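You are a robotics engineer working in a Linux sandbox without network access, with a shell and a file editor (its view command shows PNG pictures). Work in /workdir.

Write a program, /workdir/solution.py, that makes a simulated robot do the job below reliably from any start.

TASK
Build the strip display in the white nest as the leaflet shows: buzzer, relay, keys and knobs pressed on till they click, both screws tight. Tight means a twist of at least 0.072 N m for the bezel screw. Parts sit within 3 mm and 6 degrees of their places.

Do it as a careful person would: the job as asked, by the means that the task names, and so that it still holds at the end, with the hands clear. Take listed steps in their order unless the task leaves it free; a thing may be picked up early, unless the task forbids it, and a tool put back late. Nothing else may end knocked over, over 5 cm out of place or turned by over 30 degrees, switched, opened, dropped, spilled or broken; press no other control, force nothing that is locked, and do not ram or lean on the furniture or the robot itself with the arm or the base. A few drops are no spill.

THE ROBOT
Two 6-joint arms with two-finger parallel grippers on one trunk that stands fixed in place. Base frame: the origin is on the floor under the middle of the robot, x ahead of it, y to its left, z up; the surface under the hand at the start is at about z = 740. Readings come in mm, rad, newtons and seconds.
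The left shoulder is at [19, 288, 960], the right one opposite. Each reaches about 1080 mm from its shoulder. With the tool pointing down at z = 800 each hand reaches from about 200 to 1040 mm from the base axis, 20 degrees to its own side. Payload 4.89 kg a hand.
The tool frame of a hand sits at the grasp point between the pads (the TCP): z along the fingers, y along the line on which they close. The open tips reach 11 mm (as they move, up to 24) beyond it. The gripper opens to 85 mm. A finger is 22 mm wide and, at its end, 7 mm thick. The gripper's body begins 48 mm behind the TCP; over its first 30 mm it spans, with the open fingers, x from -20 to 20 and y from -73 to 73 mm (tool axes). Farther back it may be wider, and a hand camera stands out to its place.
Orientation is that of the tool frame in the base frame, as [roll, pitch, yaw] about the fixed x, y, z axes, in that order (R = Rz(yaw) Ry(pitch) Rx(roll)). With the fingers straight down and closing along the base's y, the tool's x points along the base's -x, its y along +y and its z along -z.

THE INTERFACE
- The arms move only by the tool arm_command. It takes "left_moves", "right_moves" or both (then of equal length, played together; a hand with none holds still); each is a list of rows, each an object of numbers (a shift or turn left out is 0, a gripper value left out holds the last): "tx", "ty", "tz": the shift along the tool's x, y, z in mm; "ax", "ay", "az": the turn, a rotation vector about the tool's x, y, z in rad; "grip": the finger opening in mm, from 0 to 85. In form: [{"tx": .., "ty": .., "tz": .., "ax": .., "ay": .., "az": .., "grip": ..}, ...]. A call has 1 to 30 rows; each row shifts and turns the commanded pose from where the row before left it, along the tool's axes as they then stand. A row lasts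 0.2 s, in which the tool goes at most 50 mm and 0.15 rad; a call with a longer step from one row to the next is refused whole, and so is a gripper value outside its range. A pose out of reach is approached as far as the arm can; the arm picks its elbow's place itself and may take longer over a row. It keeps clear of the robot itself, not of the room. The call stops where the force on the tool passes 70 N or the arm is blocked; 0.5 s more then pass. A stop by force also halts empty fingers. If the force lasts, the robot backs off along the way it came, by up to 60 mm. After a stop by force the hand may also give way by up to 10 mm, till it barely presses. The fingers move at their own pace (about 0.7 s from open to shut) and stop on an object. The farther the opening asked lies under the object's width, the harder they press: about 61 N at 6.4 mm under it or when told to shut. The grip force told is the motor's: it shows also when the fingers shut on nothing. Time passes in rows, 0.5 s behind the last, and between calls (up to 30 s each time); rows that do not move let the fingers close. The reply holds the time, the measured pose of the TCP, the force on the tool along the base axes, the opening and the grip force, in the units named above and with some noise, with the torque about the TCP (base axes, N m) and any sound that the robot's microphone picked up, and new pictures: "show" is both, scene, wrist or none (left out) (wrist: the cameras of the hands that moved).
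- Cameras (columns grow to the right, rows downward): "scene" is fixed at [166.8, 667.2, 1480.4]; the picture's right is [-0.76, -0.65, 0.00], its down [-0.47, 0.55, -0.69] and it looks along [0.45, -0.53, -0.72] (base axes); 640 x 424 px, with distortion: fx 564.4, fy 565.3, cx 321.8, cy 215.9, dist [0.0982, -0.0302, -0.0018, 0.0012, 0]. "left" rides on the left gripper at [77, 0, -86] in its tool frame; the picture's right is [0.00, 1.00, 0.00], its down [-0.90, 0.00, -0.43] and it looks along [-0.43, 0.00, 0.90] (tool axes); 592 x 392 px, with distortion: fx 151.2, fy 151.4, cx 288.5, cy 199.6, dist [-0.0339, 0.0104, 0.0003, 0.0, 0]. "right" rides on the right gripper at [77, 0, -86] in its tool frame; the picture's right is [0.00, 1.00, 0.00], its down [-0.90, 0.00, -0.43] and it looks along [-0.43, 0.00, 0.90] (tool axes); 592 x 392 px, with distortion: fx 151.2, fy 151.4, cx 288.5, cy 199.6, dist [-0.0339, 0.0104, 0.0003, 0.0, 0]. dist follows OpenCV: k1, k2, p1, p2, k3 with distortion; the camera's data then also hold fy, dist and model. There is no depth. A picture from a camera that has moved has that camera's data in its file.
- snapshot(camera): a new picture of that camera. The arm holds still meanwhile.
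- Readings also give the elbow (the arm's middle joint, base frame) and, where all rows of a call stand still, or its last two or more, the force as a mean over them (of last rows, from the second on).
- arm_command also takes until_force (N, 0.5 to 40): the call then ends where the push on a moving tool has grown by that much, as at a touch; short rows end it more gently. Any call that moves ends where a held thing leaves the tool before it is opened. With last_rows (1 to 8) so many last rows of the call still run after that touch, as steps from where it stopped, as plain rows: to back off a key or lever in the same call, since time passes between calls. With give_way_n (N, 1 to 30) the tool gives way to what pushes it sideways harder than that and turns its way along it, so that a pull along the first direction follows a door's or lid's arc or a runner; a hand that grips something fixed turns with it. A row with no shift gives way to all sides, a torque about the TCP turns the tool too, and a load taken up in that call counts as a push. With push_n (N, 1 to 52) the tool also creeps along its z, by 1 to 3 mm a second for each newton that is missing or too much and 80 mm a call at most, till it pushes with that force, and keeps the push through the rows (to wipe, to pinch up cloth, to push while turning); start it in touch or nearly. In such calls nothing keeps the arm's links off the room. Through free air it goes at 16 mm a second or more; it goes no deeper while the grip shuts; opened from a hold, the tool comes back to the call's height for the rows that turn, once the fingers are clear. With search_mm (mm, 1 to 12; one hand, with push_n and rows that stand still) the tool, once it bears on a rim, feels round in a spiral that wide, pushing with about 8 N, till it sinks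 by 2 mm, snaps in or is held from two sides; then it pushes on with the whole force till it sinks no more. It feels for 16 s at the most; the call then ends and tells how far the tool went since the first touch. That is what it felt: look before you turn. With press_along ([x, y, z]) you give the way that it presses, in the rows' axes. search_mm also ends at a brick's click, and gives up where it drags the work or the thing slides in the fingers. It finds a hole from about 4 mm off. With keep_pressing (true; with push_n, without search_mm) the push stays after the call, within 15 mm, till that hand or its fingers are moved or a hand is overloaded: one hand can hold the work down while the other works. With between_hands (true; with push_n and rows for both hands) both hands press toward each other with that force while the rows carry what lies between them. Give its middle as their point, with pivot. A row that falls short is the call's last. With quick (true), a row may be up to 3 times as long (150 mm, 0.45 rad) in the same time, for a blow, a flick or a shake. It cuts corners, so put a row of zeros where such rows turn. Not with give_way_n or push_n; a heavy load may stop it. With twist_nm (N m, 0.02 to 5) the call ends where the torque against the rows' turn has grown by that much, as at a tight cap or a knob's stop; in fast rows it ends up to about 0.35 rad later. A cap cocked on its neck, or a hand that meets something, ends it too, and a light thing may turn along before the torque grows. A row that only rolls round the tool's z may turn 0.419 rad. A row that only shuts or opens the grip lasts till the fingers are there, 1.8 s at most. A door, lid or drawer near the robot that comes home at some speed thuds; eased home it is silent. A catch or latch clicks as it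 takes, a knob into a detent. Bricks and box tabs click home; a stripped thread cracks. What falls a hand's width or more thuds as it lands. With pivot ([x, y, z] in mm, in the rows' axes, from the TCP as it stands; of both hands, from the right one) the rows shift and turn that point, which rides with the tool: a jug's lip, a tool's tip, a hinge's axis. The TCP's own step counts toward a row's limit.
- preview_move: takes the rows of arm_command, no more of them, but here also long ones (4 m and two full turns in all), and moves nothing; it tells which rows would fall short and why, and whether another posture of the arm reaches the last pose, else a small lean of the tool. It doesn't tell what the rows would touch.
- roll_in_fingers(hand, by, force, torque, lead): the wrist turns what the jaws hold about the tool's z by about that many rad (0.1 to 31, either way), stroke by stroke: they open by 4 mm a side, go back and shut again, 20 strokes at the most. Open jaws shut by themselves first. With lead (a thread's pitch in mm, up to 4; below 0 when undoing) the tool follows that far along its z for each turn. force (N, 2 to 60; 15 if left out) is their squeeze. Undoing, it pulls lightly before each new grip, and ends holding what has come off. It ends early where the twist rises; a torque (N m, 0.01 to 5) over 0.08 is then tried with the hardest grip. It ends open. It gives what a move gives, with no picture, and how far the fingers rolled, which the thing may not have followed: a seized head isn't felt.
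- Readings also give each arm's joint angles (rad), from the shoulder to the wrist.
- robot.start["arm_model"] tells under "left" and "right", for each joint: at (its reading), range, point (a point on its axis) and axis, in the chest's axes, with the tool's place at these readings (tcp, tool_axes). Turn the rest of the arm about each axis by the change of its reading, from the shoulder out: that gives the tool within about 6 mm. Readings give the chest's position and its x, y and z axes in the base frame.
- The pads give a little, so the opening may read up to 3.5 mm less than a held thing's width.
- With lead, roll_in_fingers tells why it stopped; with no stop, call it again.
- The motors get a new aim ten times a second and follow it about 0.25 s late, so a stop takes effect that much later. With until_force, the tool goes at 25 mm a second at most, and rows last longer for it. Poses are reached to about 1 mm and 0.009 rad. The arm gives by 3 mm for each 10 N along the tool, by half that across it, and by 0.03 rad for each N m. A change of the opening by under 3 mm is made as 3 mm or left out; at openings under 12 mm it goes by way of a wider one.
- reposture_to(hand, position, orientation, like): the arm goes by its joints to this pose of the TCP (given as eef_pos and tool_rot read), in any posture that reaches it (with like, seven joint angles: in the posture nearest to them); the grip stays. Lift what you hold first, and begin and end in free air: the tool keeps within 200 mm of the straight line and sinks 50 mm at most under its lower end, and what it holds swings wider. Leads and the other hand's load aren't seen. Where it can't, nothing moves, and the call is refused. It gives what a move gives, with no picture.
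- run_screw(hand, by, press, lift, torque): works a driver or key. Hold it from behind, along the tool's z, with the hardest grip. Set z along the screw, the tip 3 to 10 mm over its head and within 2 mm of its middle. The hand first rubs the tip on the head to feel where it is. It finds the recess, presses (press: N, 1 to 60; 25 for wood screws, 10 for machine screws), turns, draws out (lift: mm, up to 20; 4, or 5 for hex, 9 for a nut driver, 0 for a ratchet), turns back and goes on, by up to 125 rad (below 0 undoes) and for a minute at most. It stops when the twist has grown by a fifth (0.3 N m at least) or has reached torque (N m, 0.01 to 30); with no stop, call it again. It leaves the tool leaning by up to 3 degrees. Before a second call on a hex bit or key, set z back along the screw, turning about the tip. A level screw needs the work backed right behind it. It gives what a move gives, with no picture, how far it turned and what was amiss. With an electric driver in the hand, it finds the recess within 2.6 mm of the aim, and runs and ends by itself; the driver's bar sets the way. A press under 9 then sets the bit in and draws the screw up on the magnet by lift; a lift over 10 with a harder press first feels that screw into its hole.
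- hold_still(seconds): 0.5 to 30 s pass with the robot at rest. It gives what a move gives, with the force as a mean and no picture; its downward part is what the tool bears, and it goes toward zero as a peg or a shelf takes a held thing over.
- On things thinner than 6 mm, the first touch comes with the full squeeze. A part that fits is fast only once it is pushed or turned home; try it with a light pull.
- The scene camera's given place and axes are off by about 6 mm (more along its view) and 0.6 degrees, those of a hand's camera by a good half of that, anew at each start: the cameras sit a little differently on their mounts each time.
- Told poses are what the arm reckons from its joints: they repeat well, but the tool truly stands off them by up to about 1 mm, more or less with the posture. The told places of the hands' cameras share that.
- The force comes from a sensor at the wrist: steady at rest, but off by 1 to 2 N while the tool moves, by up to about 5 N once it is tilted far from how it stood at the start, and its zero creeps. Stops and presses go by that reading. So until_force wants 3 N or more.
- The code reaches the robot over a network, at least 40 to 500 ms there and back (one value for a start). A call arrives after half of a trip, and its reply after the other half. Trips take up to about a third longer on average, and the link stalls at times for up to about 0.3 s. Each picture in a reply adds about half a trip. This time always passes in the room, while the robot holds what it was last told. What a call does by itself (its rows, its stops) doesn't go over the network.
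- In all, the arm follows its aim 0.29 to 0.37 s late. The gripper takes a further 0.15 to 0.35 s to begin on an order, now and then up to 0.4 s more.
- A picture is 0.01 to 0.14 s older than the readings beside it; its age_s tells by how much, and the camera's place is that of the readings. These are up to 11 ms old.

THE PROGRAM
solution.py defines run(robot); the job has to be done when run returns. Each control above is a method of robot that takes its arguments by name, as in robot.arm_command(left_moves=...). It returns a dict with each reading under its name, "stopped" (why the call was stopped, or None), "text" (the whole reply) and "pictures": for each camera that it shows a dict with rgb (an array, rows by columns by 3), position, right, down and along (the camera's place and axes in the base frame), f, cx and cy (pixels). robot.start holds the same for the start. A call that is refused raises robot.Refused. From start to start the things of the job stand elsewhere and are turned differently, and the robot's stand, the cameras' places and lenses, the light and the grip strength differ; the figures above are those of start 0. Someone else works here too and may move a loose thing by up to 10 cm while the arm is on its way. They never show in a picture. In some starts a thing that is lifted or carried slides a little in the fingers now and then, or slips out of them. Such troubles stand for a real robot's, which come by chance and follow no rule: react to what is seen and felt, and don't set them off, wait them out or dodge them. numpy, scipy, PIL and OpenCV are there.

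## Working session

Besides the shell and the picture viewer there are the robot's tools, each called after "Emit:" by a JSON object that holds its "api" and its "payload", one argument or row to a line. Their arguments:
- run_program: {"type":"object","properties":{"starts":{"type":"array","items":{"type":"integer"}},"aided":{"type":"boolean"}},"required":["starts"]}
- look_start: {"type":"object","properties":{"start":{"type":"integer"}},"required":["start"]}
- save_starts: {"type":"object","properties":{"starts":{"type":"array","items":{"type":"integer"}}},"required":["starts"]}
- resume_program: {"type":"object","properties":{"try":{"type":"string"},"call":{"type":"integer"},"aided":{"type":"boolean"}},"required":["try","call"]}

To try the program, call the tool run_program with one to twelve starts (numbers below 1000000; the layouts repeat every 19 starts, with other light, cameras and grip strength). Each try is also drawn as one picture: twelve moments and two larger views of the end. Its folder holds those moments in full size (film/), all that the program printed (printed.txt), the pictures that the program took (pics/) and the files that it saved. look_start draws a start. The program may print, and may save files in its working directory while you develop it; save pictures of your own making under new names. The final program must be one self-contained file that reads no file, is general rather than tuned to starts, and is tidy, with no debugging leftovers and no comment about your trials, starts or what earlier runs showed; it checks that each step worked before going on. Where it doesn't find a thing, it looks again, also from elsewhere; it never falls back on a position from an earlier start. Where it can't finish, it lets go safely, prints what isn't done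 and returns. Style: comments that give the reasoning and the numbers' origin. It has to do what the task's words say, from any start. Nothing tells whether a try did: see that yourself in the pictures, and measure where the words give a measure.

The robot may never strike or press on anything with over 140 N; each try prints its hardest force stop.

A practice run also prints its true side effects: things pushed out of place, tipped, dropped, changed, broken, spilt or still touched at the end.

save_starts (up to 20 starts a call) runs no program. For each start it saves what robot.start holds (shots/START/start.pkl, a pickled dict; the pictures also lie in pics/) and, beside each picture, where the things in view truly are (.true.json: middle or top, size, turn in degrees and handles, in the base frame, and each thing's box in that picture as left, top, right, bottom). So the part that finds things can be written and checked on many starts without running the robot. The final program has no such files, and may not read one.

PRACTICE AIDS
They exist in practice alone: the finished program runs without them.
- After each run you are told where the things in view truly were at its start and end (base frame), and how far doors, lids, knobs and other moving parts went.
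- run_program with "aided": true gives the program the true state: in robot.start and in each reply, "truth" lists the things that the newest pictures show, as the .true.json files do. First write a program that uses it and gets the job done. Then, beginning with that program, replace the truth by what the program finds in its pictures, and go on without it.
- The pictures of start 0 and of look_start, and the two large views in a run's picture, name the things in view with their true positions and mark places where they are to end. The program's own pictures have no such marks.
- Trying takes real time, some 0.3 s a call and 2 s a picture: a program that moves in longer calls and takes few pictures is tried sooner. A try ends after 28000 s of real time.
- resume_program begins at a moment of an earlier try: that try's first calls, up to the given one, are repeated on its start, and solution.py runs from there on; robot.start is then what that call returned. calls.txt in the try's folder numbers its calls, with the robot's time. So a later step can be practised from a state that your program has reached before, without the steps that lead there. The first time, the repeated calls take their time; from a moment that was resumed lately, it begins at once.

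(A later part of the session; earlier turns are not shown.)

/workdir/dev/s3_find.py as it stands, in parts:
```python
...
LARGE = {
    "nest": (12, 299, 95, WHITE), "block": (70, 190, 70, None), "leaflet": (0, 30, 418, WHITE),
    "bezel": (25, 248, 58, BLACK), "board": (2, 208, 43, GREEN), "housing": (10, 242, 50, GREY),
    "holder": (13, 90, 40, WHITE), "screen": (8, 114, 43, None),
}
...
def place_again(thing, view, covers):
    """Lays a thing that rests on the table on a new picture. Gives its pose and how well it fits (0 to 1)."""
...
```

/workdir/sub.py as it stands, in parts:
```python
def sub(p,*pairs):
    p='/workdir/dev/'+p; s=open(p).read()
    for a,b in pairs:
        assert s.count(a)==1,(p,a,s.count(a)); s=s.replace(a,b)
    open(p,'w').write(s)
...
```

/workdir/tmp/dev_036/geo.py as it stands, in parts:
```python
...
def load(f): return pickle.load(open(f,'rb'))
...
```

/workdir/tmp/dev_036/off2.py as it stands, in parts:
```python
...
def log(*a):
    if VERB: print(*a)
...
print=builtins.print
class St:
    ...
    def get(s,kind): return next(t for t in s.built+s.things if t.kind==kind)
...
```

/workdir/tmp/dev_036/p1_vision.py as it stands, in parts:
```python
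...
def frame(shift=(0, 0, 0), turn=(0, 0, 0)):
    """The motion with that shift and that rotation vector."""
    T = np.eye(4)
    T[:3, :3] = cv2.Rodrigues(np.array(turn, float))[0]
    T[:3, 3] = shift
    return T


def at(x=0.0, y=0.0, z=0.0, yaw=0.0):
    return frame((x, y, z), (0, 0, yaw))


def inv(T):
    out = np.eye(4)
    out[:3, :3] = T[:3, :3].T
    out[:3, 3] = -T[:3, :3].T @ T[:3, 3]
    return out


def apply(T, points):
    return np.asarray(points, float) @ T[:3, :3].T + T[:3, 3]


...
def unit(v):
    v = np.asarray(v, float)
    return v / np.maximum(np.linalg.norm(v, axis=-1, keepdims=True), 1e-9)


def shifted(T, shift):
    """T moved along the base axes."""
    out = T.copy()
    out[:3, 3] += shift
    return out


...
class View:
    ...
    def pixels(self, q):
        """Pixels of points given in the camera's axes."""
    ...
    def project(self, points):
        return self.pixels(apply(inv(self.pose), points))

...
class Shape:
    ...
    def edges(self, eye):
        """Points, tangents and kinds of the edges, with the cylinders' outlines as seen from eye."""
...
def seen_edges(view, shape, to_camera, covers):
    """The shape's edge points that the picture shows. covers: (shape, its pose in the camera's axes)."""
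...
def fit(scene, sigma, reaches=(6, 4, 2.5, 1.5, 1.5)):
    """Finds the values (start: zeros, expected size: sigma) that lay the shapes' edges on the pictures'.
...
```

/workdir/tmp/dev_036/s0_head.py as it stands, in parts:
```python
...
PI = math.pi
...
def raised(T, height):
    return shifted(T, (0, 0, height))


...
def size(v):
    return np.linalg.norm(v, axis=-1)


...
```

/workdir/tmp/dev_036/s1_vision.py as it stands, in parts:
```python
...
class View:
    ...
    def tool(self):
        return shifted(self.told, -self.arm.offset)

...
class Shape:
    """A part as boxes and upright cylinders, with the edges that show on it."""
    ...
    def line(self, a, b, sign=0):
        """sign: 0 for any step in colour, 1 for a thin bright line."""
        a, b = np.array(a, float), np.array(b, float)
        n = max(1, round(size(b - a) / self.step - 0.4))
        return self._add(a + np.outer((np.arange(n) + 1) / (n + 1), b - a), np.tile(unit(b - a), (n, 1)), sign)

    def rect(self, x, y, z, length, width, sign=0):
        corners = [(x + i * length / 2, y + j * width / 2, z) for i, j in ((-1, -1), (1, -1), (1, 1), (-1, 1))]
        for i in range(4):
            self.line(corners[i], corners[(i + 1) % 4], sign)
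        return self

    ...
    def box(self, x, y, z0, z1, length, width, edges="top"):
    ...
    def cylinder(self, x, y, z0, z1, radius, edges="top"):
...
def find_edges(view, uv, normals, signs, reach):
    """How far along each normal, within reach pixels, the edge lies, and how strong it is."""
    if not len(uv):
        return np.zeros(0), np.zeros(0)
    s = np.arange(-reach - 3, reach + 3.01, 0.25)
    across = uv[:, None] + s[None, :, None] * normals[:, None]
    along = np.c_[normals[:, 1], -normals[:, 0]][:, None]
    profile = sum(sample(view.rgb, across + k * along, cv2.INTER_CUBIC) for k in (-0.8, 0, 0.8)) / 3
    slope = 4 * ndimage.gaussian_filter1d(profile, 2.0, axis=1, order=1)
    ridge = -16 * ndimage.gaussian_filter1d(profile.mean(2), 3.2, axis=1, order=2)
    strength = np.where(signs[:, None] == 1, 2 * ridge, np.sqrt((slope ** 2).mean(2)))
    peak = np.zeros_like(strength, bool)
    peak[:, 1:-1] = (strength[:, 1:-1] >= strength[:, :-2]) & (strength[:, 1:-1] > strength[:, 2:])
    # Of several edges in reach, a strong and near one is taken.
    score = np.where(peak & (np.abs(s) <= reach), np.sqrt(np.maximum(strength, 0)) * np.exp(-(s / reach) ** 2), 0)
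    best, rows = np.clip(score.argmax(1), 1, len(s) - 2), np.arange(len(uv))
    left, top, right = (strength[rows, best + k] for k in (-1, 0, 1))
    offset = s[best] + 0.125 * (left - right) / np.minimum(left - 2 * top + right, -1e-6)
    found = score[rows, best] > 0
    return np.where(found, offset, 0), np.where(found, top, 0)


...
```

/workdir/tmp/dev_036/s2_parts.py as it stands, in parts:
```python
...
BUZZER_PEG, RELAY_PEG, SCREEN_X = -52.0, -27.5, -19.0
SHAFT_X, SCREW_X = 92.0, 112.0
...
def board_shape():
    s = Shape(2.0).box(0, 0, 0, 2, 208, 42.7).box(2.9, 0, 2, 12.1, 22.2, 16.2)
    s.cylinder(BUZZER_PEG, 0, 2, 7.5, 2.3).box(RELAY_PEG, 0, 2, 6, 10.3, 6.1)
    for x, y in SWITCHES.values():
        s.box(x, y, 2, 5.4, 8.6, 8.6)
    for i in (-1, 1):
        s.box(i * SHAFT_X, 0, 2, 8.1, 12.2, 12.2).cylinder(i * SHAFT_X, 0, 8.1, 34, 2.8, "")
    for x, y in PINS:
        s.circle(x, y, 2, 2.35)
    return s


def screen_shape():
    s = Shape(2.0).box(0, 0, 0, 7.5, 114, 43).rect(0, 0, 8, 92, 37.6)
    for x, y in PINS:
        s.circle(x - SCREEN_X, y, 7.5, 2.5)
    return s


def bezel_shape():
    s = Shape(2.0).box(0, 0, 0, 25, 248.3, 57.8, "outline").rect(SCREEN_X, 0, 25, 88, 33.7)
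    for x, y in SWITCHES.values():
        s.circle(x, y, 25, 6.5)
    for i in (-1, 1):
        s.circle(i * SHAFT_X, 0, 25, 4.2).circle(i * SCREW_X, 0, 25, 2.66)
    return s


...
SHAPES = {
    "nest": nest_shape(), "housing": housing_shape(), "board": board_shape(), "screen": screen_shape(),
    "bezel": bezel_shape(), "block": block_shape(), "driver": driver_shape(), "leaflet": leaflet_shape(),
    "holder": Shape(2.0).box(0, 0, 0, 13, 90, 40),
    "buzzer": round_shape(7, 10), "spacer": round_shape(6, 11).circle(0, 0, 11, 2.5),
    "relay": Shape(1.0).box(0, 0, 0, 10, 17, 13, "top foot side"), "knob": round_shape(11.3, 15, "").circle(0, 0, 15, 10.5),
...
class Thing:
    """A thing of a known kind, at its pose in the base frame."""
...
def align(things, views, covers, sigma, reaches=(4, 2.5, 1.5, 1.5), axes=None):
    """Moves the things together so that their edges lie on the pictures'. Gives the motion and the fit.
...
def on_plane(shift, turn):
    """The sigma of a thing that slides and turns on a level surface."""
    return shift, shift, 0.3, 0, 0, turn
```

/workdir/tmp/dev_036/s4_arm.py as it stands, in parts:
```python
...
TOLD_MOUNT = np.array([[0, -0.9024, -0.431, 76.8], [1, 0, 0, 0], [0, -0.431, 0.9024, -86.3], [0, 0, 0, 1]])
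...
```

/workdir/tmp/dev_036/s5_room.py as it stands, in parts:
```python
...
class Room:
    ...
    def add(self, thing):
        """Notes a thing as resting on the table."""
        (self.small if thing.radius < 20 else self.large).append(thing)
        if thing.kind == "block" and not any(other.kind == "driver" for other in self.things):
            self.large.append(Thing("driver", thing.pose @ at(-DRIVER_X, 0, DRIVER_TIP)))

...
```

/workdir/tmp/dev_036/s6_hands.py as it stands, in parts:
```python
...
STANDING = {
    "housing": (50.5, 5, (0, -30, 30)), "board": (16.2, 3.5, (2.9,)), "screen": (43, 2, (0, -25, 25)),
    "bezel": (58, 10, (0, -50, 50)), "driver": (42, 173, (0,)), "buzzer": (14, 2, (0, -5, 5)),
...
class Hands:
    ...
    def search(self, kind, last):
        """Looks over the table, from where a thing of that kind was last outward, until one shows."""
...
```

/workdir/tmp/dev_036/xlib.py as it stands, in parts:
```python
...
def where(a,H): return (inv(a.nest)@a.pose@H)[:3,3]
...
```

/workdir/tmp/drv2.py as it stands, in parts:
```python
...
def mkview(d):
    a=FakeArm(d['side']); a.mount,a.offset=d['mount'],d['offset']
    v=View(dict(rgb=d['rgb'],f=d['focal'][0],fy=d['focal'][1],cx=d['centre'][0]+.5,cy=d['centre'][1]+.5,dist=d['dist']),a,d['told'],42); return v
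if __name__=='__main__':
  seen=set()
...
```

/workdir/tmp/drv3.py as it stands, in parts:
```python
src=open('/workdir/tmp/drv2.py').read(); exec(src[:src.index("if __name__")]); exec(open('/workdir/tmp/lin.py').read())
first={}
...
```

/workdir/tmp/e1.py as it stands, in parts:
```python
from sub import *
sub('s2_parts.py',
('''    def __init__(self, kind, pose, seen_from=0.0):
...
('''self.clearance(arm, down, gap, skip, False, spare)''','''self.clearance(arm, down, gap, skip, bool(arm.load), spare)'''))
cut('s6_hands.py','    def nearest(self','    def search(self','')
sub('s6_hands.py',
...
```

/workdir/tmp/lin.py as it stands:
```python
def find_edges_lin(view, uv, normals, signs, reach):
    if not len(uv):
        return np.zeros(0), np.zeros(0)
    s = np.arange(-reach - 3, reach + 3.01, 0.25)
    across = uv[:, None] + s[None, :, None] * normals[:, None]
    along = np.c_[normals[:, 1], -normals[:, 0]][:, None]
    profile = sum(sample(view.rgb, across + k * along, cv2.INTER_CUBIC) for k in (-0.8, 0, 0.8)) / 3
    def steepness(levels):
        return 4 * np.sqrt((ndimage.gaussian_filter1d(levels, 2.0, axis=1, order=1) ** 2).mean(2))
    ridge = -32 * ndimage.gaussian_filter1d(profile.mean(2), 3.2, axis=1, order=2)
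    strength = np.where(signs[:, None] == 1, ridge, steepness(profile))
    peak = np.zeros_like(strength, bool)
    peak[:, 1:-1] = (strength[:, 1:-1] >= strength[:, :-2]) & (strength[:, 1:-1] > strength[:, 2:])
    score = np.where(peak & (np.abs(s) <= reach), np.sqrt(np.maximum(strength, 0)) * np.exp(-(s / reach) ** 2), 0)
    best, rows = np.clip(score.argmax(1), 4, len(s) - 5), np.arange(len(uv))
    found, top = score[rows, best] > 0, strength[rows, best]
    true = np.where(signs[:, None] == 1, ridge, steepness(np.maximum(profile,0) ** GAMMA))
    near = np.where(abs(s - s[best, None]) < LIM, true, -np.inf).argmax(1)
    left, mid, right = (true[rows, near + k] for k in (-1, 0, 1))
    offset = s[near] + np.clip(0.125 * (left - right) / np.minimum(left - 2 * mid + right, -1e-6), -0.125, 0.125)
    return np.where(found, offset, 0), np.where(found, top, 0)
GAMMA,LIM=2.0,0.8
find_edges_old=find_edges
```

```bash
cd /workdir; cat > tmp/cal2.py <<'E'
exec(open('/workdir/dev/off2.py').read()); exec(open('/workdir/tmp/lin.py').read())
import re
VERB=False
def calib(V,nest,low):
    def scene(values):
        mount, pose = TOLD_MOUNT @ frame(values[:3], values[3:6]), shifted(nest.pose, (*values[6:8], low))
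        return [(view, nest.shape, inv(view.told @ mount) @ pose @ at(yaw=values[8]), [(view.hand, inv(mount))]) for view in V]
    return scene
for run in sys.argv[1:]:
    s=St(run,40); L=open(glob.glob('/workdir/runs/'+run)[0]+'/log.txt').read().split('\n')
    ns=[int(l.split()[0][1:]) for l in L if 'calibration' in l]
    for side,n in zip(('right','left'),ns):
        V=[v for k,v in s.views.items() if n-8<=k<=n and v.arm.side==side][-5:]; arm=V[0].arm; nest=s.get('nest'); m0=arm.mount.copy()
        def scene(x):
            m=m0@frame(x[:3],x[3:6])
            return [(v,nest.shape,inv(v.tool@m)@shifted(nest.pose,(*x[6:8],0))@at(yaw=x[8]),[(v.hand,inv(m))]) for v in V]
        row=''
        for fe in (find_edges_old,find_edges_lin):
            find_edges=fe
            f=fit(scene,[4,4,4,.01,.01,.01,3,3,.02],(3,2,1.5,1.5)); x=f.values
            r=[];sg=[]
            for v,sh,pose,cov in scene(x):
                _,p,uv,nr,si=seen_edges(v,sh,pose,cov); o,st=fe(v,uv,nr,si,1.5); k=(st>5)&(abs(o)<1.2)&((abs(p[:,0])>149)|(abs(p[:,1])>47))
                c=v.pixels(apply(pose,(0,0,12))); r+=list((o*np.sign(((uv-c)*nr).sum(1)))[k])
            row+=' %s %s sh %.3f out %.2f rms %.2f |'%(np.round(x[:3],1),np.round(1000*x[3:6],1),f.share,np.mean(r),np.std(r))
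        print(run,side[0],row)
    St.cache.clear()
E
python3 tmp/cal2.py 036_start34 036_start35 036_start36 036_start37 036_start38 036_start60 036_start70 035_start33 035_start42 035_start43
```

```text
036_start34 r  [ 0. -0.  0.] [-0. -0. -0.] sh 0.995 out -0.01 rms 0.13 | [ 0.1  0.  -0.2] [ 0.1 -0.3 -0.1] sh 0.988 out -0.03 rms 0.14 |
036_start34 l  [-0.  0.  0.] [-0.  0. -0.] sh 0.995 out -0.01 rms 0.14 | [-0.1  0.1 -0.2] [0.1 0.4 0.3] sh 0.994 out -0.03 rms 0.16 |
036_start35 r  [ 0. -0.  0.] [-0. -0. -0.] sh 0.998 out -0.02 rms 0.16 | [ 0.1  0.  -0.2] [-0.  -0.6 -0.4] sh 0.992 out -0.04 rms 0.17 |
036_start35 l  [-0. -0.  0.] [-0.  0. -0.] sh 0.995 out -0.00 rms 0.17 | [-0.   0.1 -0.3] [-0.   0.   0.1] sh 0.993 out -0.03 rms 0.18 |
036_start36 r  [-0. -0.  0.] [-0. -0.  0.] sh 0.997 out -0.00 rms 0.15 | [ 0.1  0.  -0.2] [-0.  -0.5 -0.1] sh 0.996 out -0.02 rms 0.15 |
036_start36 l  [-0. -0.  0.] [-0.  0. -0.] sh 0.998 out -0.02 rms 0.16 | [-0.   0.  -0.2] [-0.   0.1  0.1] sh 0.995 out -0.03 rms 0.17 |
036_start37 r  [ 0. -0.  0.] [-0. -0.  0.] sh 0.996 out 0.00 rms 0.18 | [ 0.2  0.1 -0.4] [ 0.1 -0.8 -0.5] sh 0.990 out -0.02 rms 0.19 |
036_start37 l  [-0. -0.  0.] [-0.  0. -0.] sh 0.992 out 0.01 rms 0.20 | [ 0.1  0.1 -0.3] [-0.1 -0.6 -0.1] sh 0.993 out -0.02 rms 0.21 |
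036_start38 r  [ 0. -0.  0.] [-0. -0. -0.] sh 0.996 out -0.02 rms 0.15 | [ 0.1  0.  -0.2] [-0.1 -0.4 -0.3] sh 0.995 out -0.03 rms 0.15 |
036_start38 l  [-0. -0.  0.] [-0.  0. -0.] sh 0.997 out -0.00 rms 0.14 | [-0.   0.  -0.2] [-0.   0.1  0. ] sh 0.992 out -0.03 rms 0.15 |
036_start60 r  [0. 0. 0.] [ 0. -0. -0.] sh 0.995 out -0.02 rms 0.15 | [ 0.1  0.1 -0.3] [ 0.  -0.7 -0.3] sh 0.987 out -0.03 rms 0.15 |
036_start60 l  [-0. -0.  0.] [-0.  0. -0.] sh 0.998 out -0.02 rms 0.14 | [-0.1  0.  -0.2] [0.1 0.3 0.2] sh 0.996 out -0.03 rms 0.14 |
036_start70 r  [ 0. -0.  0.] [-0. -0.  0.] sh 0.997 out 0.00 rms 0.16 | [ 0.1  0.1 -0.2] [ 0.  -0.5 -0.3] sh 0.994 out -0.01 rms 0.15 |
036_start70 l  [0. 0. 0.] [ 0. -0. -0.] sh 0.994 out 0.00 rms 0.16 | [-0.   0.1 -0.3] [0.3 0.3 0.1] sh 0.994 out -0.02 rms 0.15 |
035_start33 r  [ 0. -0.  0.] [-0. -0. -0.] sh 0.994 out 0.01 rms 0.16 | [ 0.1  0.1 -0.3] [-0.  -0.8 -0.4] sh 0.993 out -0.01 rms 0.16 |
035_start33 l  [ 0. -0.  0.] [-0. -0. -0.] sh 0.994 out -0.02 rms 0.14 | [-0.   0.1 -0.2] [0.1 0.1 0.1] sh 0.988 out -0.02 rms 0.15 |
035_start42 r  [-0. -0.  0.] [-0. -0.  0.] sh 0.990 out 0.00 rms 0.17 | [ 0.1  0.  -0.4] [-0.2 -0.6 -0.3] sh 0.987 out -0.02 rms 0.20 |
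035_start42 l  [-0. -0.  0.] [-0.  0.  0.] sh 0.993 out -0.01 rms 0.15 | [-0.   0.1 -0.3] [-0.1  0.   0.1] sh 0.994 out -0.02 rms 0.16 |
035_start43 r  [0. 0. 0.] [ 0. -0. -0.] sh 0.996 out -0.02 rms 0.17 | [ 0.1  0.  -0.2] [-0.2 -0.5 -0.3] sh 0.994 out -0.03 rms 0.18 |
035_start43 l  [0. 0. 0.] [ 0.  0. -0.] sh 0.994 out 0.00 rms 0.15 | [-0.1  0.1 -0.2] [-0.   0.3  0.2] sh 0.994 out -0.01 rms 0.15 |
```

```bash
cd /workdir; cat > tmp/cmp2.py <<'E'
exec(open('/workdir/dev/off2.py').read()); exec(open('/workdir/tmp/lin.py').read())
import re,collections
VERB=False
for run in sys.argv[1:]:
    L=open(glob.glob('/workdir/runs/'+run)[0]+'/log.txt').read().split('\n'); R=collections.defaultdict(list)
    for l in L:
        m=re.match(r'#(\d+) +(take|work|load) (\w+(?: key)?)?',l)
        if not m: continue
        n=int(m[1]); s=St(run,n); v=s.view
        if v is None or m[3]=='screw' or m[3]=='driver': continue
        row=[]
        for fe in (find_edges_old,find_edges_lin):
            find_edges=fe
            if m[2]=='take':
                c=[t for t in s.large+s.small if t.kind==m[3]]
                if not c: break
                t=min(c,key=lambda t:size(t.middle-v.tool[:3,3])); p,q=place_again(t,v,s.things); row.append((q,*apply(inv(v.tool),p[:3,3])))
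            elif m[2]=='work':
                w=[t for t in s.built[1:] if t.kind in LARGE] or s.built[:1]
                mo,f=align(w,[v],s.things,on_plane(1,.008),(3,2,1.5,1.5)); row.append((f.share,*apply(inv(v.tool)@mo,w[0].middle)))
            else:
                mo,f=align([s.load],[v],[],(1.5,0.5,2,0.005,0.03,0.02),(3,2.5,1.5,1.5),v.tool); row.append((f.share,*apply(inv(v.tool)@mo,s.load.middle)-apply(inv(v.tool),s.load.middle)))
        else: R[m[2],(m[3] or s.built[-1].kind*(s.built[-1].kind in LARGE)).split(' ')[-1]].append(row)
    print(run)
    for k,r in R.items():
        r=np.array(r); print('  ',k,len(r),'share %.2f %.2f'%(r[:,0,0].mean(),r[:,1,0].mean()),'d',np.round((r[:,1,1:]-r[:,0,1:]).mean(0),2),'max',np.round(abs(r[:,1,1:]-r[:,0,1:]).max(0),2), np.round(r[:,:,1:].mean(0).ravel(),1) if k[0]=='load' else '')
    St.cache.clear()
E
python3 tmp/cmp2.py 036_start34 036_start37 035_start42
```

```text
036_start34
   ('take', 'housing') 1 share 0.95 0.94 d [0.01 0.   0.  ] max [0.01 0.   0.  ] 
   ('work', 'nest') 2 share 0.99 0.99 d [ 0.   -0.04  0.12] max [0.   0.1  0.24] 
   ('load', 'housing') 3 share 0.87 0.86 d [ 0.06 -0.   -0.02] max [0.08 0.   0.03] [ 0.3  0.2 -0.   0.4  0.2 -0. ]
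   ('take', 'board') 1 share 0.99 0.98 d [ 0.12 -0.07 -0.  ] max [0.12 0.07 0.  ] 
   ('work', 'housing') 2 share 0.95 0.95 d [0.01 0.02 0.02] max [0.01 0.04 0.03] 
   ('load', 'board') 2 share 0.96 0.94 d [ 0.07 -0.03 -0.32] max [0.14 0.03 0.35] [-0.2  0.2  0.2 -0.1  0.2 -0.1]
   ('take', 'buzzer') 1 share 0.84 0.94 d [ 0.55  0.01 -0.  ] max [0.55 0.01 0.  ] 
   ('work', 'board') 1 share 0.85 0.87 d [ 0.02  0.06 -0.08] max [0.02 0.06 0.08] 
   ('work', '') 26 share 0.93 0.92 d [ 0.03 -0.01 -0.14] max [0.4  0.14 0.65] 
   ('take', 'relay') 1 share 1.00 1.00 d [0.09 0.   0.  ] max [0.09 0.   0.  ] 
   ('take', 'key') 11 share 0.79 0.84 d [ 0.52 -0.01  0.  ] max [2.19 0.19 0.54] 
   ('take', 'spacer') 4 share 1.00 0.99 d [ 0.12  0.01 -0.  ] max [0.18 0.04 0.  ] 
   ('take', 'screen') 1 share 1.00 1.00 d [-0.17  0.03  0.  ] max [0.17 0.03 0.  ] 
   ('load', 'screen') 2 share 0.99 0.99 d [ 0.26  0.01 -0.27] max [0.3  0.02 0.33] [ 0.2  0.  -0.6  0.5  0.  -0.9]
   ('take', 'bezel') 1 share 0.98 0.98 d [-0.01  0.03 -0.  ] max [0.01 0.03 0.  ] 
   ('work', 'screen') 2 share 0.42 0.41 d [-0.03  0.03 -0.04] max [0.05 0.05 0.08] 
   ('load', 'bezel') 2 share 0.96 0.93 d [ 0.03 -0.01 -0.29] max [0.07 0.01 0.29] [ 0.2 -0.   0.1  0.2 -0.  -0.2]
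   ('work', 'bezel') 1 share 0.92 0.84 d [ 0.65  0.13 -0.81] max [0.65 0.13 0.81] 
   ('take', 'knob') 2 share 1.00 1.00 d [ 0.    0.01 -0.  ] max [0.1  0.01 0.  ] 
036_start37
   ('take', 'housing') 1 share 0.94 0.93 d [0.01 0.   0.  ] max [0.01 0.   0.  ] 
   ('work', 'nest') 2 share 0.99 0.99 d [0.04 0.01 0.26] max [0.09 0.02 0.34] 
   ('load', 'housing') 2 share 0.89 0.88 d [ 0.04  0.   -0.02] max [0.04 0.   0.03] [ 0.2 -0.1  0.3  0.2 -0.1  0.3]
   ('take', 'board') 1 share 1.00 0.99 d [ 0.16 -0.04 -0.  ] max [0.16 0.04 0.  ] 
   ('work', 'housing') 2 share 0.99 0.98 d [ 0.02  0.01 -0.01] max [0.04 0.01 0.03] 
   ('load', 'board') 2 share 0.92 0.90 d [-0.15  0.03 -0.08] max [0.16 0.04 0.15] [ 0.  -0.   0.5 -0.1 -0.   0.5]
   ('take', 'buzzer') 1 share 0.72 0.92 d [ 0.81  0.1  -0.  ] max [0.81 0.1  0.  ] 
   ('work', 'board') 1 share 0.82 0.79 d [ 0.13  0.   -0.06] max [0.13 0.   0.06] 
   ('work', '') 28 share 0.87 0.85 d [ 0.05 -0.01 -0.23] max [0.69 0.42 1.21] 
   ('take', 'relay') 1 share 0.98 0.95 d [-0.01 -0.06 -0.  ] max [0.01 0.06 0.  ] 
   ('take', 'key') 7 share 0.79 0.83 d [ 0.7  -0.01  0.09] max [2.44 0.21 0.5 ] 
   ('take', 'spacer') 4 share 0.99 0.99 d [ 0.15 -0.09 -0.  ] max [0.22 0.16 0.  ] 
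   ('take', 'screen') 1 share 1.00 1.00 d [ 0.16 -0.01 -0.  ] max [0.16 0.01 0.  ] 
   ('load', 'screen') 2 share 0.91 0.91 d [ 0.59 -0.03 -0.72] max [0.65 0.04 0.89] [-0.2 -0.2 -0.2  0.4 -0.2 -1. ]
   ('take', 'bezel') 1 share 0.95 0.93 d [-0.02 -0.07 -0.  ] max [0.02 0.07 0.  ] 
   ('work', 'screen') 2 share 0.44 0.44 d [ 0.01 -0.   -0.01] max [0.02 0.01 0.03] 
   ('load', 'bezel') 2 share 0.89 0.88 d [-0.06  0.03 -0.26] max [0.08 0.08 0.51] [-0.2 -0.2  0.6 -0.2 -0.1  0.4]
   ('work', 'bezel') 1 share 0.89 0.87 d [ 0.91  0.06 -1.21] max [0.91 0.06 1.21] 
   ('take', 'knob') 2 share 0.98 0.98 d [-0.14 -0.05  0.  ] max [0.36 0.09 0.  ] 
035_start42
   ('take', 'housing') 1 share 0.94 0.94 d [ 0.01 -0.    0.  ] max [0.01 0.   0.  ] 
   ('work', 'nest') 2 share 0.97 0.99 d [-0.    0.07  0.11] max [0.   0.13 0.25] 
   ('load', 'housing') 2 share 0.90 0.88 d [0.   0.   0.01] max [0.01 0.01 0.02] [-0.1 -0.  -0.  -0.1 -0.   0. ]
   ('take', 'board') 1 share 1.00 0.99 d [ 0.07 -0.03  0.  ] max [0.07 0.03 0.  ] 
   ('work', 'housing') 2 share 0.96 0.95 d [0.02 0.02 0.02] max [0.03 0.03 0.04] 
   ('load', 'board') 2 share 0.93 0.88 d [ 0.06 -0.09 -0.19] max [0.08 0.1  0.21] [-0.1  0.1  0.1 -0.1  0.  -0.1]
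   ('take', 'buzzer') 1 share 0.95 0.93 d [0.17 0.06 0.  ] max [0.17 0.06 0.  ] 
   ('work', 'board') 1 share 0.87 0.86 d [-0.15  0.05  0.01] max [0.15 0.05 0.01] 
   ('work', '') 26 share 0.85 0.82 d [ 0.04  0.02 -0.18] max [0.64 0.7  0.8 ] 
   ('take', 'relay') 1 share 1.00 0.99 d [ 0.06 -0.07  0.  ] max [0.06 0.07 0.  ] 
   ('take', 'key') 7 share 0.80 0.80 d [ 0.11 -0.09  0.04] max [1.13 0.37 0.46] 
   ('take', 'spacer') 4 share 0.97 0.96 d [ 0.11 -0.   -0.  ] max [0.28 0.05 0.  ] 
   ('take', 'screen') 1 share 1.00 1.00 d [0.1 0.  0. ] max [0.1 0.  0. ] 
   ('load', 'screen') 2 share 0.96 0.96 d [ 0.19 -0.07 -0.41] max [0.24 0.08 0.52] [ 0.1  0.  -0.4  0.3 -0.  -0.8]
   ('take', 'bezel') 1 share 0.90 0.85 d [-0.04  0.11 -0.  ] max [0.04 0.11 0.  ] 
   ('work', 'screen') 2 share 0.41 0.41 d [ 0.01 -0.02 -0.08] max [0.02 0.03 0.15] 
   ('load', 'bezel') 2 share 0.92 0.91 d [-0.13  0.01 -0.31] max [0.14 0.06 0.49] [-0.1  0.   0.7 -0.2  0.1  0.4]
   ('work', 'bezel') 2 share 0.80 0.74 d [ 0.51  0.11 -0.98] max [0.56 0.2  1.3 ] 
   ('take', 'knob') 2 share 0.98 0.96 d [-0.11  0.04 -0.  ] max [0.23 0.07 0.  ] 
```

```bash
cd /workdir; cat tmp/ins.py; python3 tmp/ins.py 'the screw at' '036*' | cut -c1-200; python3 tmp/ins.py 'the knob at' '036*' | cut -c1-200
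```

```text
"insertion statistics from logs"
import glob,re,sys
kind=sys.argv[1]
for f in sorted(glob.glob('/workdir/runs/%s*/log.txt'%(sys.argv[2] if len(sys.argv)>2 else '03[2-9]'))):
    step='';out=[]
    for l in open(f):
        l=re.sub(' +',' ',l.strip())
        if 'STEP' in l: step=l
        if kind in step and re.match(r'#\d+ (at|searched) ',l): out.append(re.sub(r'(\] .*)','] ',l).replace('searched','S'))
    print(f.split('/')[3],''.join(out))
036_start34 #319 at [ 0.08 -0.65 0.21] #343 at [-0.17 -0.12 -0.21] 
036_start35 #290 at [-0.36 0.12 -0.19] #307 at [ 0.28 -0.34 -0.05] 
036_start36 #306 at [-0.14 -0.28 0.86] #339 at [-0.47 -0.46 2.3 ] #341 at [0.23 0.94 2.4 ] #343 at [-1.17 -0.16 5.2 ] #345 at [1. 0.24 0.08] 
036_start37 #279 at [ 0.14 -0.67 2.89] #281 at [ 0.07 -0.17 0.25] #304 at [-0.31 0.66 3.69] #306 at [-0.28 0.42 0.91] #332 at [ 0.74 -0.11 6.38] #334 at [-0.35 1.8 6.08] #336 at [-1.06 -0.4 -0.02] 
036_start38 #263 at [-0.24 -0.25 0.55] #286 at [-0.12 0.2 0.31] 
036_start50 
036_start60 #306 at [-0.3 0.17 -0.01] #329 at [-0.33 -0.32 -0.23] 
036_start70 #345 at [ 0.06 -0.12 0.63] #368 at [-0.09 -0.32 2.46] #370 at [-0.59 1.18 2.46] #372 at [-0.59 -0.02 2.66] #374 at [ 1.14 0.62 -0.07] 
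036_start34 #398 at [-0.7 -0.03 9.5 ] #399 S [ 1.17 -0.31 1.6 ]#413 at [0.46 0.49 1.52] 
036_start35 #363 at [ 0.1 -0.02 1.5 ] #379 at [-0.34 0.23 2. ] 
036_start36 #415 at [ 0.06 -0.35 9.1 ] #416 S [ 0.21 -0.44 1.4 ]#430 at [ 0.24 -0.06 1.4 ] 
036_start37 #474 at [0.61 0.65 1.3 ] #488 at [-0.16 0.59 1.5 ] 
036_start38 #356 at [-0.01 -0.57 9.6 ] #357 S [-1.98 0.49 1.6 ]#371 at [-0.15 -0.45 1.7 ] 
036_start50 
036_start60 #383 at [-0.03 0.34 1.4 ] #397 at [0.15 0.09 1.5 ] 
036_start70 #430 at [-0.68 0.72 1.4 ] #446 at [-0.5 0.29 1.4 ] 
```

```bash
cd /workdir; cat > tmp/bez.py <<'E'
exec(open('/workdir/dev/off2.py').read()); exec(open('/workdir/tmp/lin.py').read())
import re,collections
VERB=False
for run in sys.argv[1:]:
    L=open(glob.glob('/workdir/runs/'+run)[0]+'/log.txt').read().split('\n')
    n=[int(l.split()[0][1:]) for l in L if re.search('inspect bezel',l)][-1]
    ns=[int(l.split()[0][1:]) for l in L if re.search('inspect (bezel|screw)',l)]
    s=St(run,n+1); b=s.get('bezel'); V=[s.views[k] for m in ns for k in (m-1,m) if k in s.views]
    row=''
    for fe in (find_edges_old,find_edges_lin):
        find_edges=fe; R=collections.defaultdict(list)
        for v in V:
            mo,f=align([b],[v],s.built,(1,1,1e-3,0,0,.008),(3,2,1.5,1.5)); P=mo@b.pose
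            C=inv(v.pose); _,p,uv,nr,si=seen_edges(v,b.shape,C@P,[(v.hand,inv(v.arm.mount))]+[(c.shape,C@c.pose) for c in s.built if c is not b])
            o,st=fe(v,uv,nr,si,1.5); c=v.project(apply(P,p*(0.99,0.97,1)+(-.19,0,0))); o=o*np.sign(((uv-c)*nr).sum(1))
            for name,k in dict(longtop=(abs(p[:,1])>28.8)&(p[:,2]>24),longfoot=(abs(p[:,1])>28.8)&(p[:,2]<1),endtop=(abs(p[:,0])>124)&(p[:,2]>24),endfoot=(abs(p[:,0])>124)&(p[:,2]<1),win=(abs(abs(p[:,1])-16.85)<.01)&(p[:,0]<26)).items(): R[name]+=list(o[k&(st>4)])
        row+=' '.join('%s %5.2f(%d)'%(k,np.median(r) if r else 0,len(r)) for k,r in R.items())+' | '
    print(run,row); St.cache.clear()
E
python3 tmp/bez.py 036_start34 036_start35 036_start36 036_start37 036_start38 036_start60 036_start70 035_start33 035_start42 035_start43
```

```text
036_start34 longtop  0.20(1408) longfoot  0.00(0) endtop  0.44(296) endfoot  0.00(0) win  0.51(527) | longtop  0.33(1403) longfoot  0.00(0) endtop  0.57(300) endfoot  0.00(0) win  0.61(528) | 
036_start35 longtop  0.07(1301) longfoot  0.00(0) endtop  0.18(286) endfoot  0.00(0) win  0.45(518) | longtop  0.26(1299) longfoot  0.00(0) endtop  0.33(286) endfoot  0.00(0) win  0.58(519) | 
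036_start36 longtop  0.19(1404) longfoot  0.00(0) endtop  0.29(276) endfoot  0.00(0) win  0.55(528) | longtop  0.29(1404) longfoot  0.00(0) endtop  0.31(255) endfoot  0.00(0) win  0.64(528) | 
036_start37 longtop -0.12(1846) longfoot  0.00(0) endtop -0.26(413) endfoot  0.00(0) win  0.35(686) | longtop  0.16(1845) longfoot  0.00(0) endtop  0.07(414) endfoot  0.00(0) win  0.52(685) | 
036_start38 longtop  0.13(1340) longfoot  0.00(0) endtop  0.21(305) endfoot  0.00(0) win  0.47(528) | longtop  0.27(1337) longfoot  0.00(0) endtop  0.26(304) endfoot  0.00(0) win  0.60(528) | 
036_start60 longtop  0.08(1389) longfoot  0.00(0) endtop  0.29(304) endfoot  0.00(0) win  0.45(528) | longtop  0.22(1390) longfoot  0.00(0) endtop  0.32(304) endfoot  0.00(0) win  0.59(528) | 
036_start70 longtop  0.10(1353) longfoot  0.00(0) endtop  0.17(272) endfoot  0.00(0) win  0.46(526) | longtop  0.23(1347) longfoot  0.00(0) endtop  0.26(270) endfoot  0.00(0) win  0.59(527) | 
035_start33 longtop -0.03(1341) longfoot  0.00(0) endtop  0.00(301) endfoot  0.00(0) win  0.40(528) | longtop  0.22(1340) longfoot  0.00(0) endtop  0.34(300) endfoot  0.00(0) win  0.58(528) | 
035_start42 longtop -0.01(1254) longfoot  0.00(0) endtop -0.01(284) endfoot  0.00(0) win  0.43(509) | longtop  0.23(1256) longfoot  0.00(0) endtop  0.23(281) endfoot  0.00(0) win  0.63(505) | 
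035_start43 longtop  0.10(1449) longfoot  0.00(0) endtop  0.25(307) endfoot  0.00(0) win  0.53(528) | longtop  0.26(1447) longfoot  0.00(0) endtop  0.31(285) endfoot  0.00(0) win  0.64(528) | 
```

```bash
cd /workdir; cat > tmp/dims.py <<'E'
exec(open('/workdir/dev/off2.py').read()); exec(open('/workdir/tmp/lin.py').read())
import re,collections
VERB=False
R=collections.defaultdict(lambda:collections.defaultdict(list))
for run in sys.argv[1:]:
    L=open(glob.glob('/workdir/runs/'+run)[0]+'/log.txt').read().split('\n')
    s=St(run,40)
    for a in s.arms.values(): a.mount=a.mount@at(z=-0.25)
    find_edges=find_edges_lin
    for l in L:
        m=re.match(r'#(\d+) +(find|take) (housing|board|screen|bezel|knob|relay|spacer|buzzer)',l)
        if not m: continue
        n=int(m[1]); s=St(run,n+1); v=s.views.get(n); c=[t for t in s.large+s.small if t.kind==m[3]]
        if v is None or not c: continue
        t=min(c,key=lambda t:size(t.middle-v.tool[:3,3]))
        if not t.upright: continue
        mo,f=align([t],[v],s.things,(1,1,1e-3,0,0,.008),(3,2,1.5,1.5)); P=mo@t.pose; C=inv(v.pose)
        if f.share<.8: continue
        idx,p,uv,nr,si=seen_edges(v,t.shape,C@P,[(v.hand,inv(v.arm.mount))])
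        tg=t.shape.edges(apply(inv(P),v.eye))[1][idx]; o,st=find_edges(v,uv,nr,si,1.5)
        for pi,ti,ni,oi,sti,ui in zip(p,tg,nr,o,st,uv):
            if sti<4 or abs(ti[2])>.5: continue
            if t.radius<20 and t.kind!='relay':
                out=unit(pi*(1,1,0)); key='r%.1f z%.0f'%(size(pi[:2]),pi[2])
            elif abs(ti[0])>.999: out=np.array([0,np.sign(pi[1]),0]); key='y%.1f z%.0f'%(abs(pi[1]),pi[2])
            elif abs(ti[1])>.999: out=np.array([np.sign(pi[0]),0,0]); key='x%.1f z%.0f'%(abs(pi[0]),pi[2])
            else: continue
            g=(v.project(apply(P,pi+.1*out))-ui)@ni/.1
            if abs(g)>.5: R[t.kind][key].append(oi/g)
    St.cache.clear()
for k,r in R.items(): print(k,' | '.join('%s %+.2f'%(a,np.median(b)) for a,b in sorted(r.items()) if len(b)>70))
E
python3 tmp/dims.py 036_start34 036_start35 036_start36 036_start37 036_start38 035_start42
```

```text
housing x119.8 z14 +0.04 | x35.0 z9 -0.20 | x60.0 z9 -0.13 | x97.0 z9 -0.22 | y24.1 z14 +0.05
board x104.0 z2 -0.01 | x14.0 z12 -0.23 | x45.7 z5 +0.46 | x54.3 z5 -0.53 | x8.2 z12 -0.63 | x85.9 z8 +0.28 | x98.1 z8 -0.43 | y16.3 z5 -0.36 | y21.4 z2 +0.21 | y3.0 z6 -0.55 | y4.3 z5 -0.32 | y6.1 z8 -0.16 | y7.7 z5 +0.30 | y8.1 z12 -0.22
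buzzer r7.0 z0 -0.21 | r7.0 z10 +0.02
relay x8.5 z0 -0.19 | x8.5 z10 -0.02 | y6.5 z0 -0.31 | y6.5 z10 -0.10
spacer r2.5 z11 -0.07 | r6.0 z0 -0.01 | r6.0 z11 -0.06
screen x46.0 z8 +0.41 | x57.0 z8 +0.26 | y18.8 z8 +0.41 | y21.5 z8 +0.03
bezel x124.2 z25 -0.01 | x25.0 z25 +0.09 | x63.0 z25 +0.06 | y16.9 z25 +0.09 | y28.9 z25 +0.10
knob r10.5 z15 +0.01
```

```bash
cd /workdir; python3 tmp/ins.py 'the bezel at' '03[56]*' | cut -c1-100;  python3 tmp/ins.py 'the screen at' '03[56]*' | cut -c1-100; grep -h 'inspect bezel' runs/03[56]*/log.txt | cut -c1-100
```

```text
035_start30 #270 at [0.04 0.44 0.14] 
035_start31 
035_start33 #268 at [-0.12 0.55 -0.16] 
035_start41 
035_start42 #255 at [-0.13 0.39 -0.29] 
035_start43 #258 at [-0.43 0.6 0.08] 
035_start48 
035_start51 
036_start34 #295 at [-0.75 0.69 0.31] 
036_start35 #275 at [ 0.19 0.23 -0.31] 
036_start36 #292 at [-0.13 0.16 0.68] 
036_start37 #256 at [-0.19 0.4 -0.17] 
036_start38 #245 at [-0.33 1.08 12.98] #247 at [ 0.34 -0.55 3.58] #248 S [-2.27 1.09 0. ]
036_start50 
036_start60 #282 at [-0.36 0.41 0.14] 
036_start70 #321 at [-0.17 0.22 0.46] 
035_start30 #256 at [0.3 0.33 0.6 ] 
035_start31 
035_start33 #253 at [ 0.29 -0.37 -0.4 ] 
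035_start41 
035_start42 #241 at [ 0.47 0.5 -0.1 ] 
035_start43 #244 at [0.12 0.51 0.31] 
035_start48 
035_start51 
036_start34 #281 at [-0.01 0.48 0.68] 
036_start35 #261 at [-0.12 0.05 0.44] 
036_start36 #278 at [0.52 0.41 0.57] 
036_start37 #242 at [ 0.39 -0.18 -0.22] 
036_start38 #232 at [0.1 0.2 0.28] 
036_start50 
036_start60 #252 at [0.26 0.87 0.19] #268 at [-0.24 -0.03 0.16] 
036_start70 #298 at [-0.4 0.27 0.47] 
#273   inspect bezel [ 0.02 -0.14  0.18] [ 6.79 -1.49 -1.38] 0.99 921
#271   inspect bezel [0.53 0.35 0.06] [2.17 0.65 0.86] 0.98 906
#258   inspect bezel [0.67 0.25 0.04] [-0.8  -3.09 -3.44] 0.98 892
#261   inspect bezel [0.77 0.67 0.06] [ 1.72 -1.38  3.37] 0.99 896
#298   inspect bezel [0.63 0.95 0.48] [-3.7   0.41 -2.71] 0.97 916
#278   inspect bezel [ 0.38 -0.14  0.16] [ 4.45 -0.88  3.81] 0.98 903
#295   inspect bezel [-0.07  0.12  0.48] [7.95 2.46 4.56] 0.99 866
#259   inspect bezel [ 0.07  0.01 -0.3 ] [ 2.66 -0.94  1.77] 0.97 900
#251   inspect bezel [0.65 3.12 0.16] [-5.67 -2.01 -0.11] 0.95 937
#285   inspect bezel [0.22 0.41 0.38] [ 3.07 -1.18 -1.59] 0.98 920
#324   inspect bezel [0.06 0.48 0.18] [-3.9  -3.   -1.12] 0.95 890
```

```bash
cd /workdir; python3 - <<'E'
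from sub import *
sub('s1_vision.py',
("""    slope = 4 * ndimage.gaussian_filter1d(profile, 2.0, axis=1, order=1)
    ridge = -16 * ndimage.gaussian_filter1d(profile.mean(2), 3.2, axis=1, order=2)
    strength = np.where(signs[:, None] == 1, 2 * ridge, np.sqrt((slope ** 2).mean(2)))
""","""    ridge = -32 * ndimage.gaussian_filter1d(profile.mean(2), 3.2, axis=1, order=2)

    def sharpness(levels):
        slope = 4 * ndimage.gaussian_filter1d(levels, 2.0, axis=1, order=1)
        return np.where(signs[:, None] == 1, ridge, np.sqrt((slope ** 2).mean(2)))

    strength = sharpness(profile)
"""),
("""    best, rows = np.clip(score.argmax(1), 1, len(s) - 2), np.arange(len(uv))
    left, top, right = (strength[rows, best + k] for k in (-1, 0, 1))
    offset = s[best] + 0.125 * (left - right) / np.minimum(left - 2 * top + right, -1e-6)
    found = score[rows, best] > 0
    return np.where(found, offset, 0), np.where(found, top, 0)
""","""    best, rows = np.clip(score.argmax(1), 4, len(s) - 5), np.arange(len(uv))
    # A lens spreads light, which goes with the square of the grey level. In grey levels, an edge would lie up to
    # half a pixel toward its dark side.
    in_light = sharpness(profile ** 2)
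    true = np.where(np.abs(s - s[best, None]) < 0.8, in_light, -np.inf).argmax(1)
    left, top, right = (in_light[rows, true + k] for k in (-1, 0, 1))
    offset = s[true] + np.clip((left - right) / np.minimum(left - 2 * top + right, -1e-6), -1, 1) / 8
    found = score[rows, best] > 0
    return np.where(found, offset, 0), np.where(found, strength[rows, best], 0)
"""))
sub('s2_parts.py',
("box(0, 0, 0, 2, 208, 42.7).box(2.9, 0, 2, 12.1, 22.2, 16.2)","box(0, 0, 0, 2, 208, 43).box(3, 0, 2, 12.1, 21.6, 15.9)"),
("box(RELAY_PEG, 0, 2, 6, 10.3, 6.1)","box(RELAY_PEG, 0, 2, 6, 10, 5.6)"),
("s.box(x, y, 2, 5.4, 8.6, 8.6)","s.box(x, y, 2, 5.4, 8, 8)"),
("s.box(i * SHAFT_X, 0, 2, 8.1, 12.2, 12.2)","s.box(i * SHAFT_X, 0, 2, 8.1, 11.8, 11.8)"),
("box(0, 0, 0, 7.5, 114, 43).rect(0, 0, 8, 92, 37.6)","box(0, 0, 0, 7.5, 114.4, 43).rect(0, 0, 8, 92.6, 38.3)"),
("25, 248.3, 57.8, \"outline\").rect(SCREEN_X, 0, 25, 88, 33.7)","25, 248.4, 58, \"outline\").rect(SCREEN_X, 0, 25, 88.2, 34)"))
sub('s6_hands.py',('"board": (16.2, 3.5, (2.9,))','"board": (16, 3.5, (3,))'))
E
cat > tmp/drv4.py <<'E'
src=open('/workdir/tmp/drv2.py').read(); exec(src[:src.index("if __name__")])
def shape(w=39.6,z0=115.2,z1=220.4,zp=(128.4,191.7),yp=13.1):
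    s = Shape(2.0,1.2).box(0, 0, z0, z1, w, w, "outline").cylinder(0, 0, 78, 114, 15, "").cylinder(0, 0, 0, 78, 3, "")
    for i in (-1, 1):
        s.line((i * 2, 0, 221.6), (i * 7, 0, 221.6), sign=1).line((0, i * 2, 221.6), (0, i * 7, 221.6), sign=1)
        for z in zp: s.line((i * 21.3, -yp, z), (i * 21.3, yp, z))
        for y in (-yp, yp): s.line((i * 21.3, y, zp[0]), (i * 21.3, y, zp[1]))
    return s
import collections
if __name__=='__main__':
  R=collections.defaultdict(list); seen=set(); sh=shape()
  for d in D:
    if d['run'] in seen or d['run']=='036_start34': continue
    seen.add(d['run']); v=mkview(d); v.arm.mount=v.arm.mount@at(z=-.25)
    th=Thing('driver',v.tool@d['hold'])
    m,f=align([th],[v],[],(1e-3,0.5,1e-3,0.005,1e-5,0.02),(3,2.5,1.5,1.5),v.tool); P=m@th.pose
    if apply(inv(P),v.eye)[0]<0: P=P@at(yaw=PI)
    idx,p,uv,nr,si=seen_edges(v,sh,inv(v.pose)@P,[(v.hand,inv(v.arm.mount))]); tg=sh.edges(apply(inv(P),v.eye))[1][idx]; o,st=find_edges(v,uv,nr,si,2.5)
    G=collections.defaultdict(list)
    for pi,ti,ni,oi,sti,ui in zip(p,tg,nr,o,st,uv):
        if sti<4: continue
        if abs(ti[1])>.99: out=np.array([0,0,1.]); key='x%.0f z%.0f'%(pi[0],pi[2])
        else: out=np.array([0,np.sign(pi[1]),0]); key='y%.0f t%.0f %s'%(abs(pi[1]),abs(ti[2]),'hi' if pi[2]>160 else 'lo')
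        g=(v.project(apply(P,pi+.1*out))-ui)@ni/.1
        if abs(g)>.05: G[key].append((oi*np.sign(g),abs(g)))
    for k,g in G.items(): R[k].append((*np.median(g,0),len(g)))
  for k,r in R.items(): r=np.array(r); print(k,'px/mm %.2f n %d'%(r[:,1].mean(),r[:,2].mean()),'median %.2f'%np.median(r[:,0]),np.round(r[:,0],1))
E
python3 tmp/drv4.py
```

```text
x0 z222 px/mm 1.47 n 3 median 0.21 [-0.9 -0.   0.4  0.2  0.2  1.4 -0.4  0.8  0.1  0.9  0.4  0.2  0.2 -0.2  0. ]
x21 z128 px/mm 0.32 n 12 median -0.92 [-0.9 -2.5 -0.4 -1.7 -0.6 -0.3 -2.4 -1.9 -0.3 -1.1 -0.3 -2.5 -0.5 -2.6 -0.5]
x21 z192 px/mm 0.75 n 13 median 0.20 [-0.6 -0.   0.7  0.2  0.2  0.7 -0.   1.1  0.2  0.7 -0.3  0.2  0.4 -0.2  0. ]
y13 t1 lo px/mm 0.99 n 30 median 0.10 [ 0.3  0.   0.1 -0.   0.2  0.1  0.  -0.1 -0.   0.1  0.2  0.2  0.1  0.1  0.3]
y13 t1 hi px/mm 1.22 n 32 median 0.11 [ 0.3  0.1  0.1  0.   0.2  0.1  0.1 -0.1  0.   0.1  0.3 -0.1  0.1  0.2  0.2]
y20 t0 hi px/mm 1.66 n 17 median -0.00 [ 0.6 -0.1  0.2  0.3 -0.7 -0.6 -0.7 -0.  -0.3 -0.   0.8 -0.4  0.5  0.2  0.2]
x20 z115 px/mm 0.28 n 19 median -0.07 [-0.7  0.1 -0.1  0.1 -0.4 -0.4  0.1  0.5 -0.1 -0.1 -0.1  0.2 -0.1 -0.4 -0. ]
y20 t1 lo px/mm 0.93 n 43 median -0.21 [ 0.1 -0.5 -0.2 -0.4  0.  -0.3 -0.3 -0.3 -0.1 -0.1 -0.2 -0.3 -0.3 -0.1 -0.1]
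y20 t1 hi px/mm 1.30 n 56 median -0.11 [ 0.2 -0.1 -0.2 -0.1 -0.1 -0.2 -0.3 -0.4 -0.1 -0.2  0.1 -0.2 -0.3  0.1  0. ]
x-20 z220 px/mm 1.58 n 18 median -1.14 [-1.4 -1.3 -0.8 -1.1 -1.1 -1. ]
```

```bash
cd /workdir; cat > tmp/drv5.py <<'E'
src=open('/workdir/tmp/drv4.py').read(); exec(src[:src.index("if __name__")])
SHAPES['driver']=shape(39.4,115,219.7,(128.4,191.9),13.2)
sh=SHAPES['driver']; k=~((abs(sh.points[:,2]-128.4)<.01)); sh.points,sh.tangents,sh.signs=sh.points[k],sh.tangents[k],sh.signs[k]
first={}
for d in D:
    first.setdefault(d['run'],d['hold']); v=mkview(d); v.arm.mount=v.arm.mount@at(z=-.25); row=''
    for slide in (0,4,8):
        th=Thing('driver',raised(v.tool@first[d['run']],-slide))
        m,f=align([th],[v],[],(1.5,0.5,2,0.005,0.03,0.02),(3,2.5,1.5,1.5),v.tool)
        tip=(inv(v.tool)@m@th.pose)[:3,3]-first[d['run']][:3,3]
        row+=' %4.1f %4.1f %4.1f sw %3.0f sh %.2f |'%(*tip,1000*f.values[4],f.share)
    print(d['run'][4:],d['n'],row,f.count)
E
python3 tmp/drv5.py
```

```text
Traceback (most recent call last):
  File "/workdir/tmp/drv5.py", line 1, in <module>
    src=open('/workdir/tmp/drv4.py').read(); exec(src[:src.index("if __name__")])
                                             ~~~~^^^^^^^^^^^^^^^^^^^^^^^^^^^^^^^^
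  File "<string>", line 1
    src=open('/workdir/tmp/drv2.py').read(); exec(src[:src.index("
                                                                 ^
SyntaxError: unterminated string literal (detected at line 1)
```

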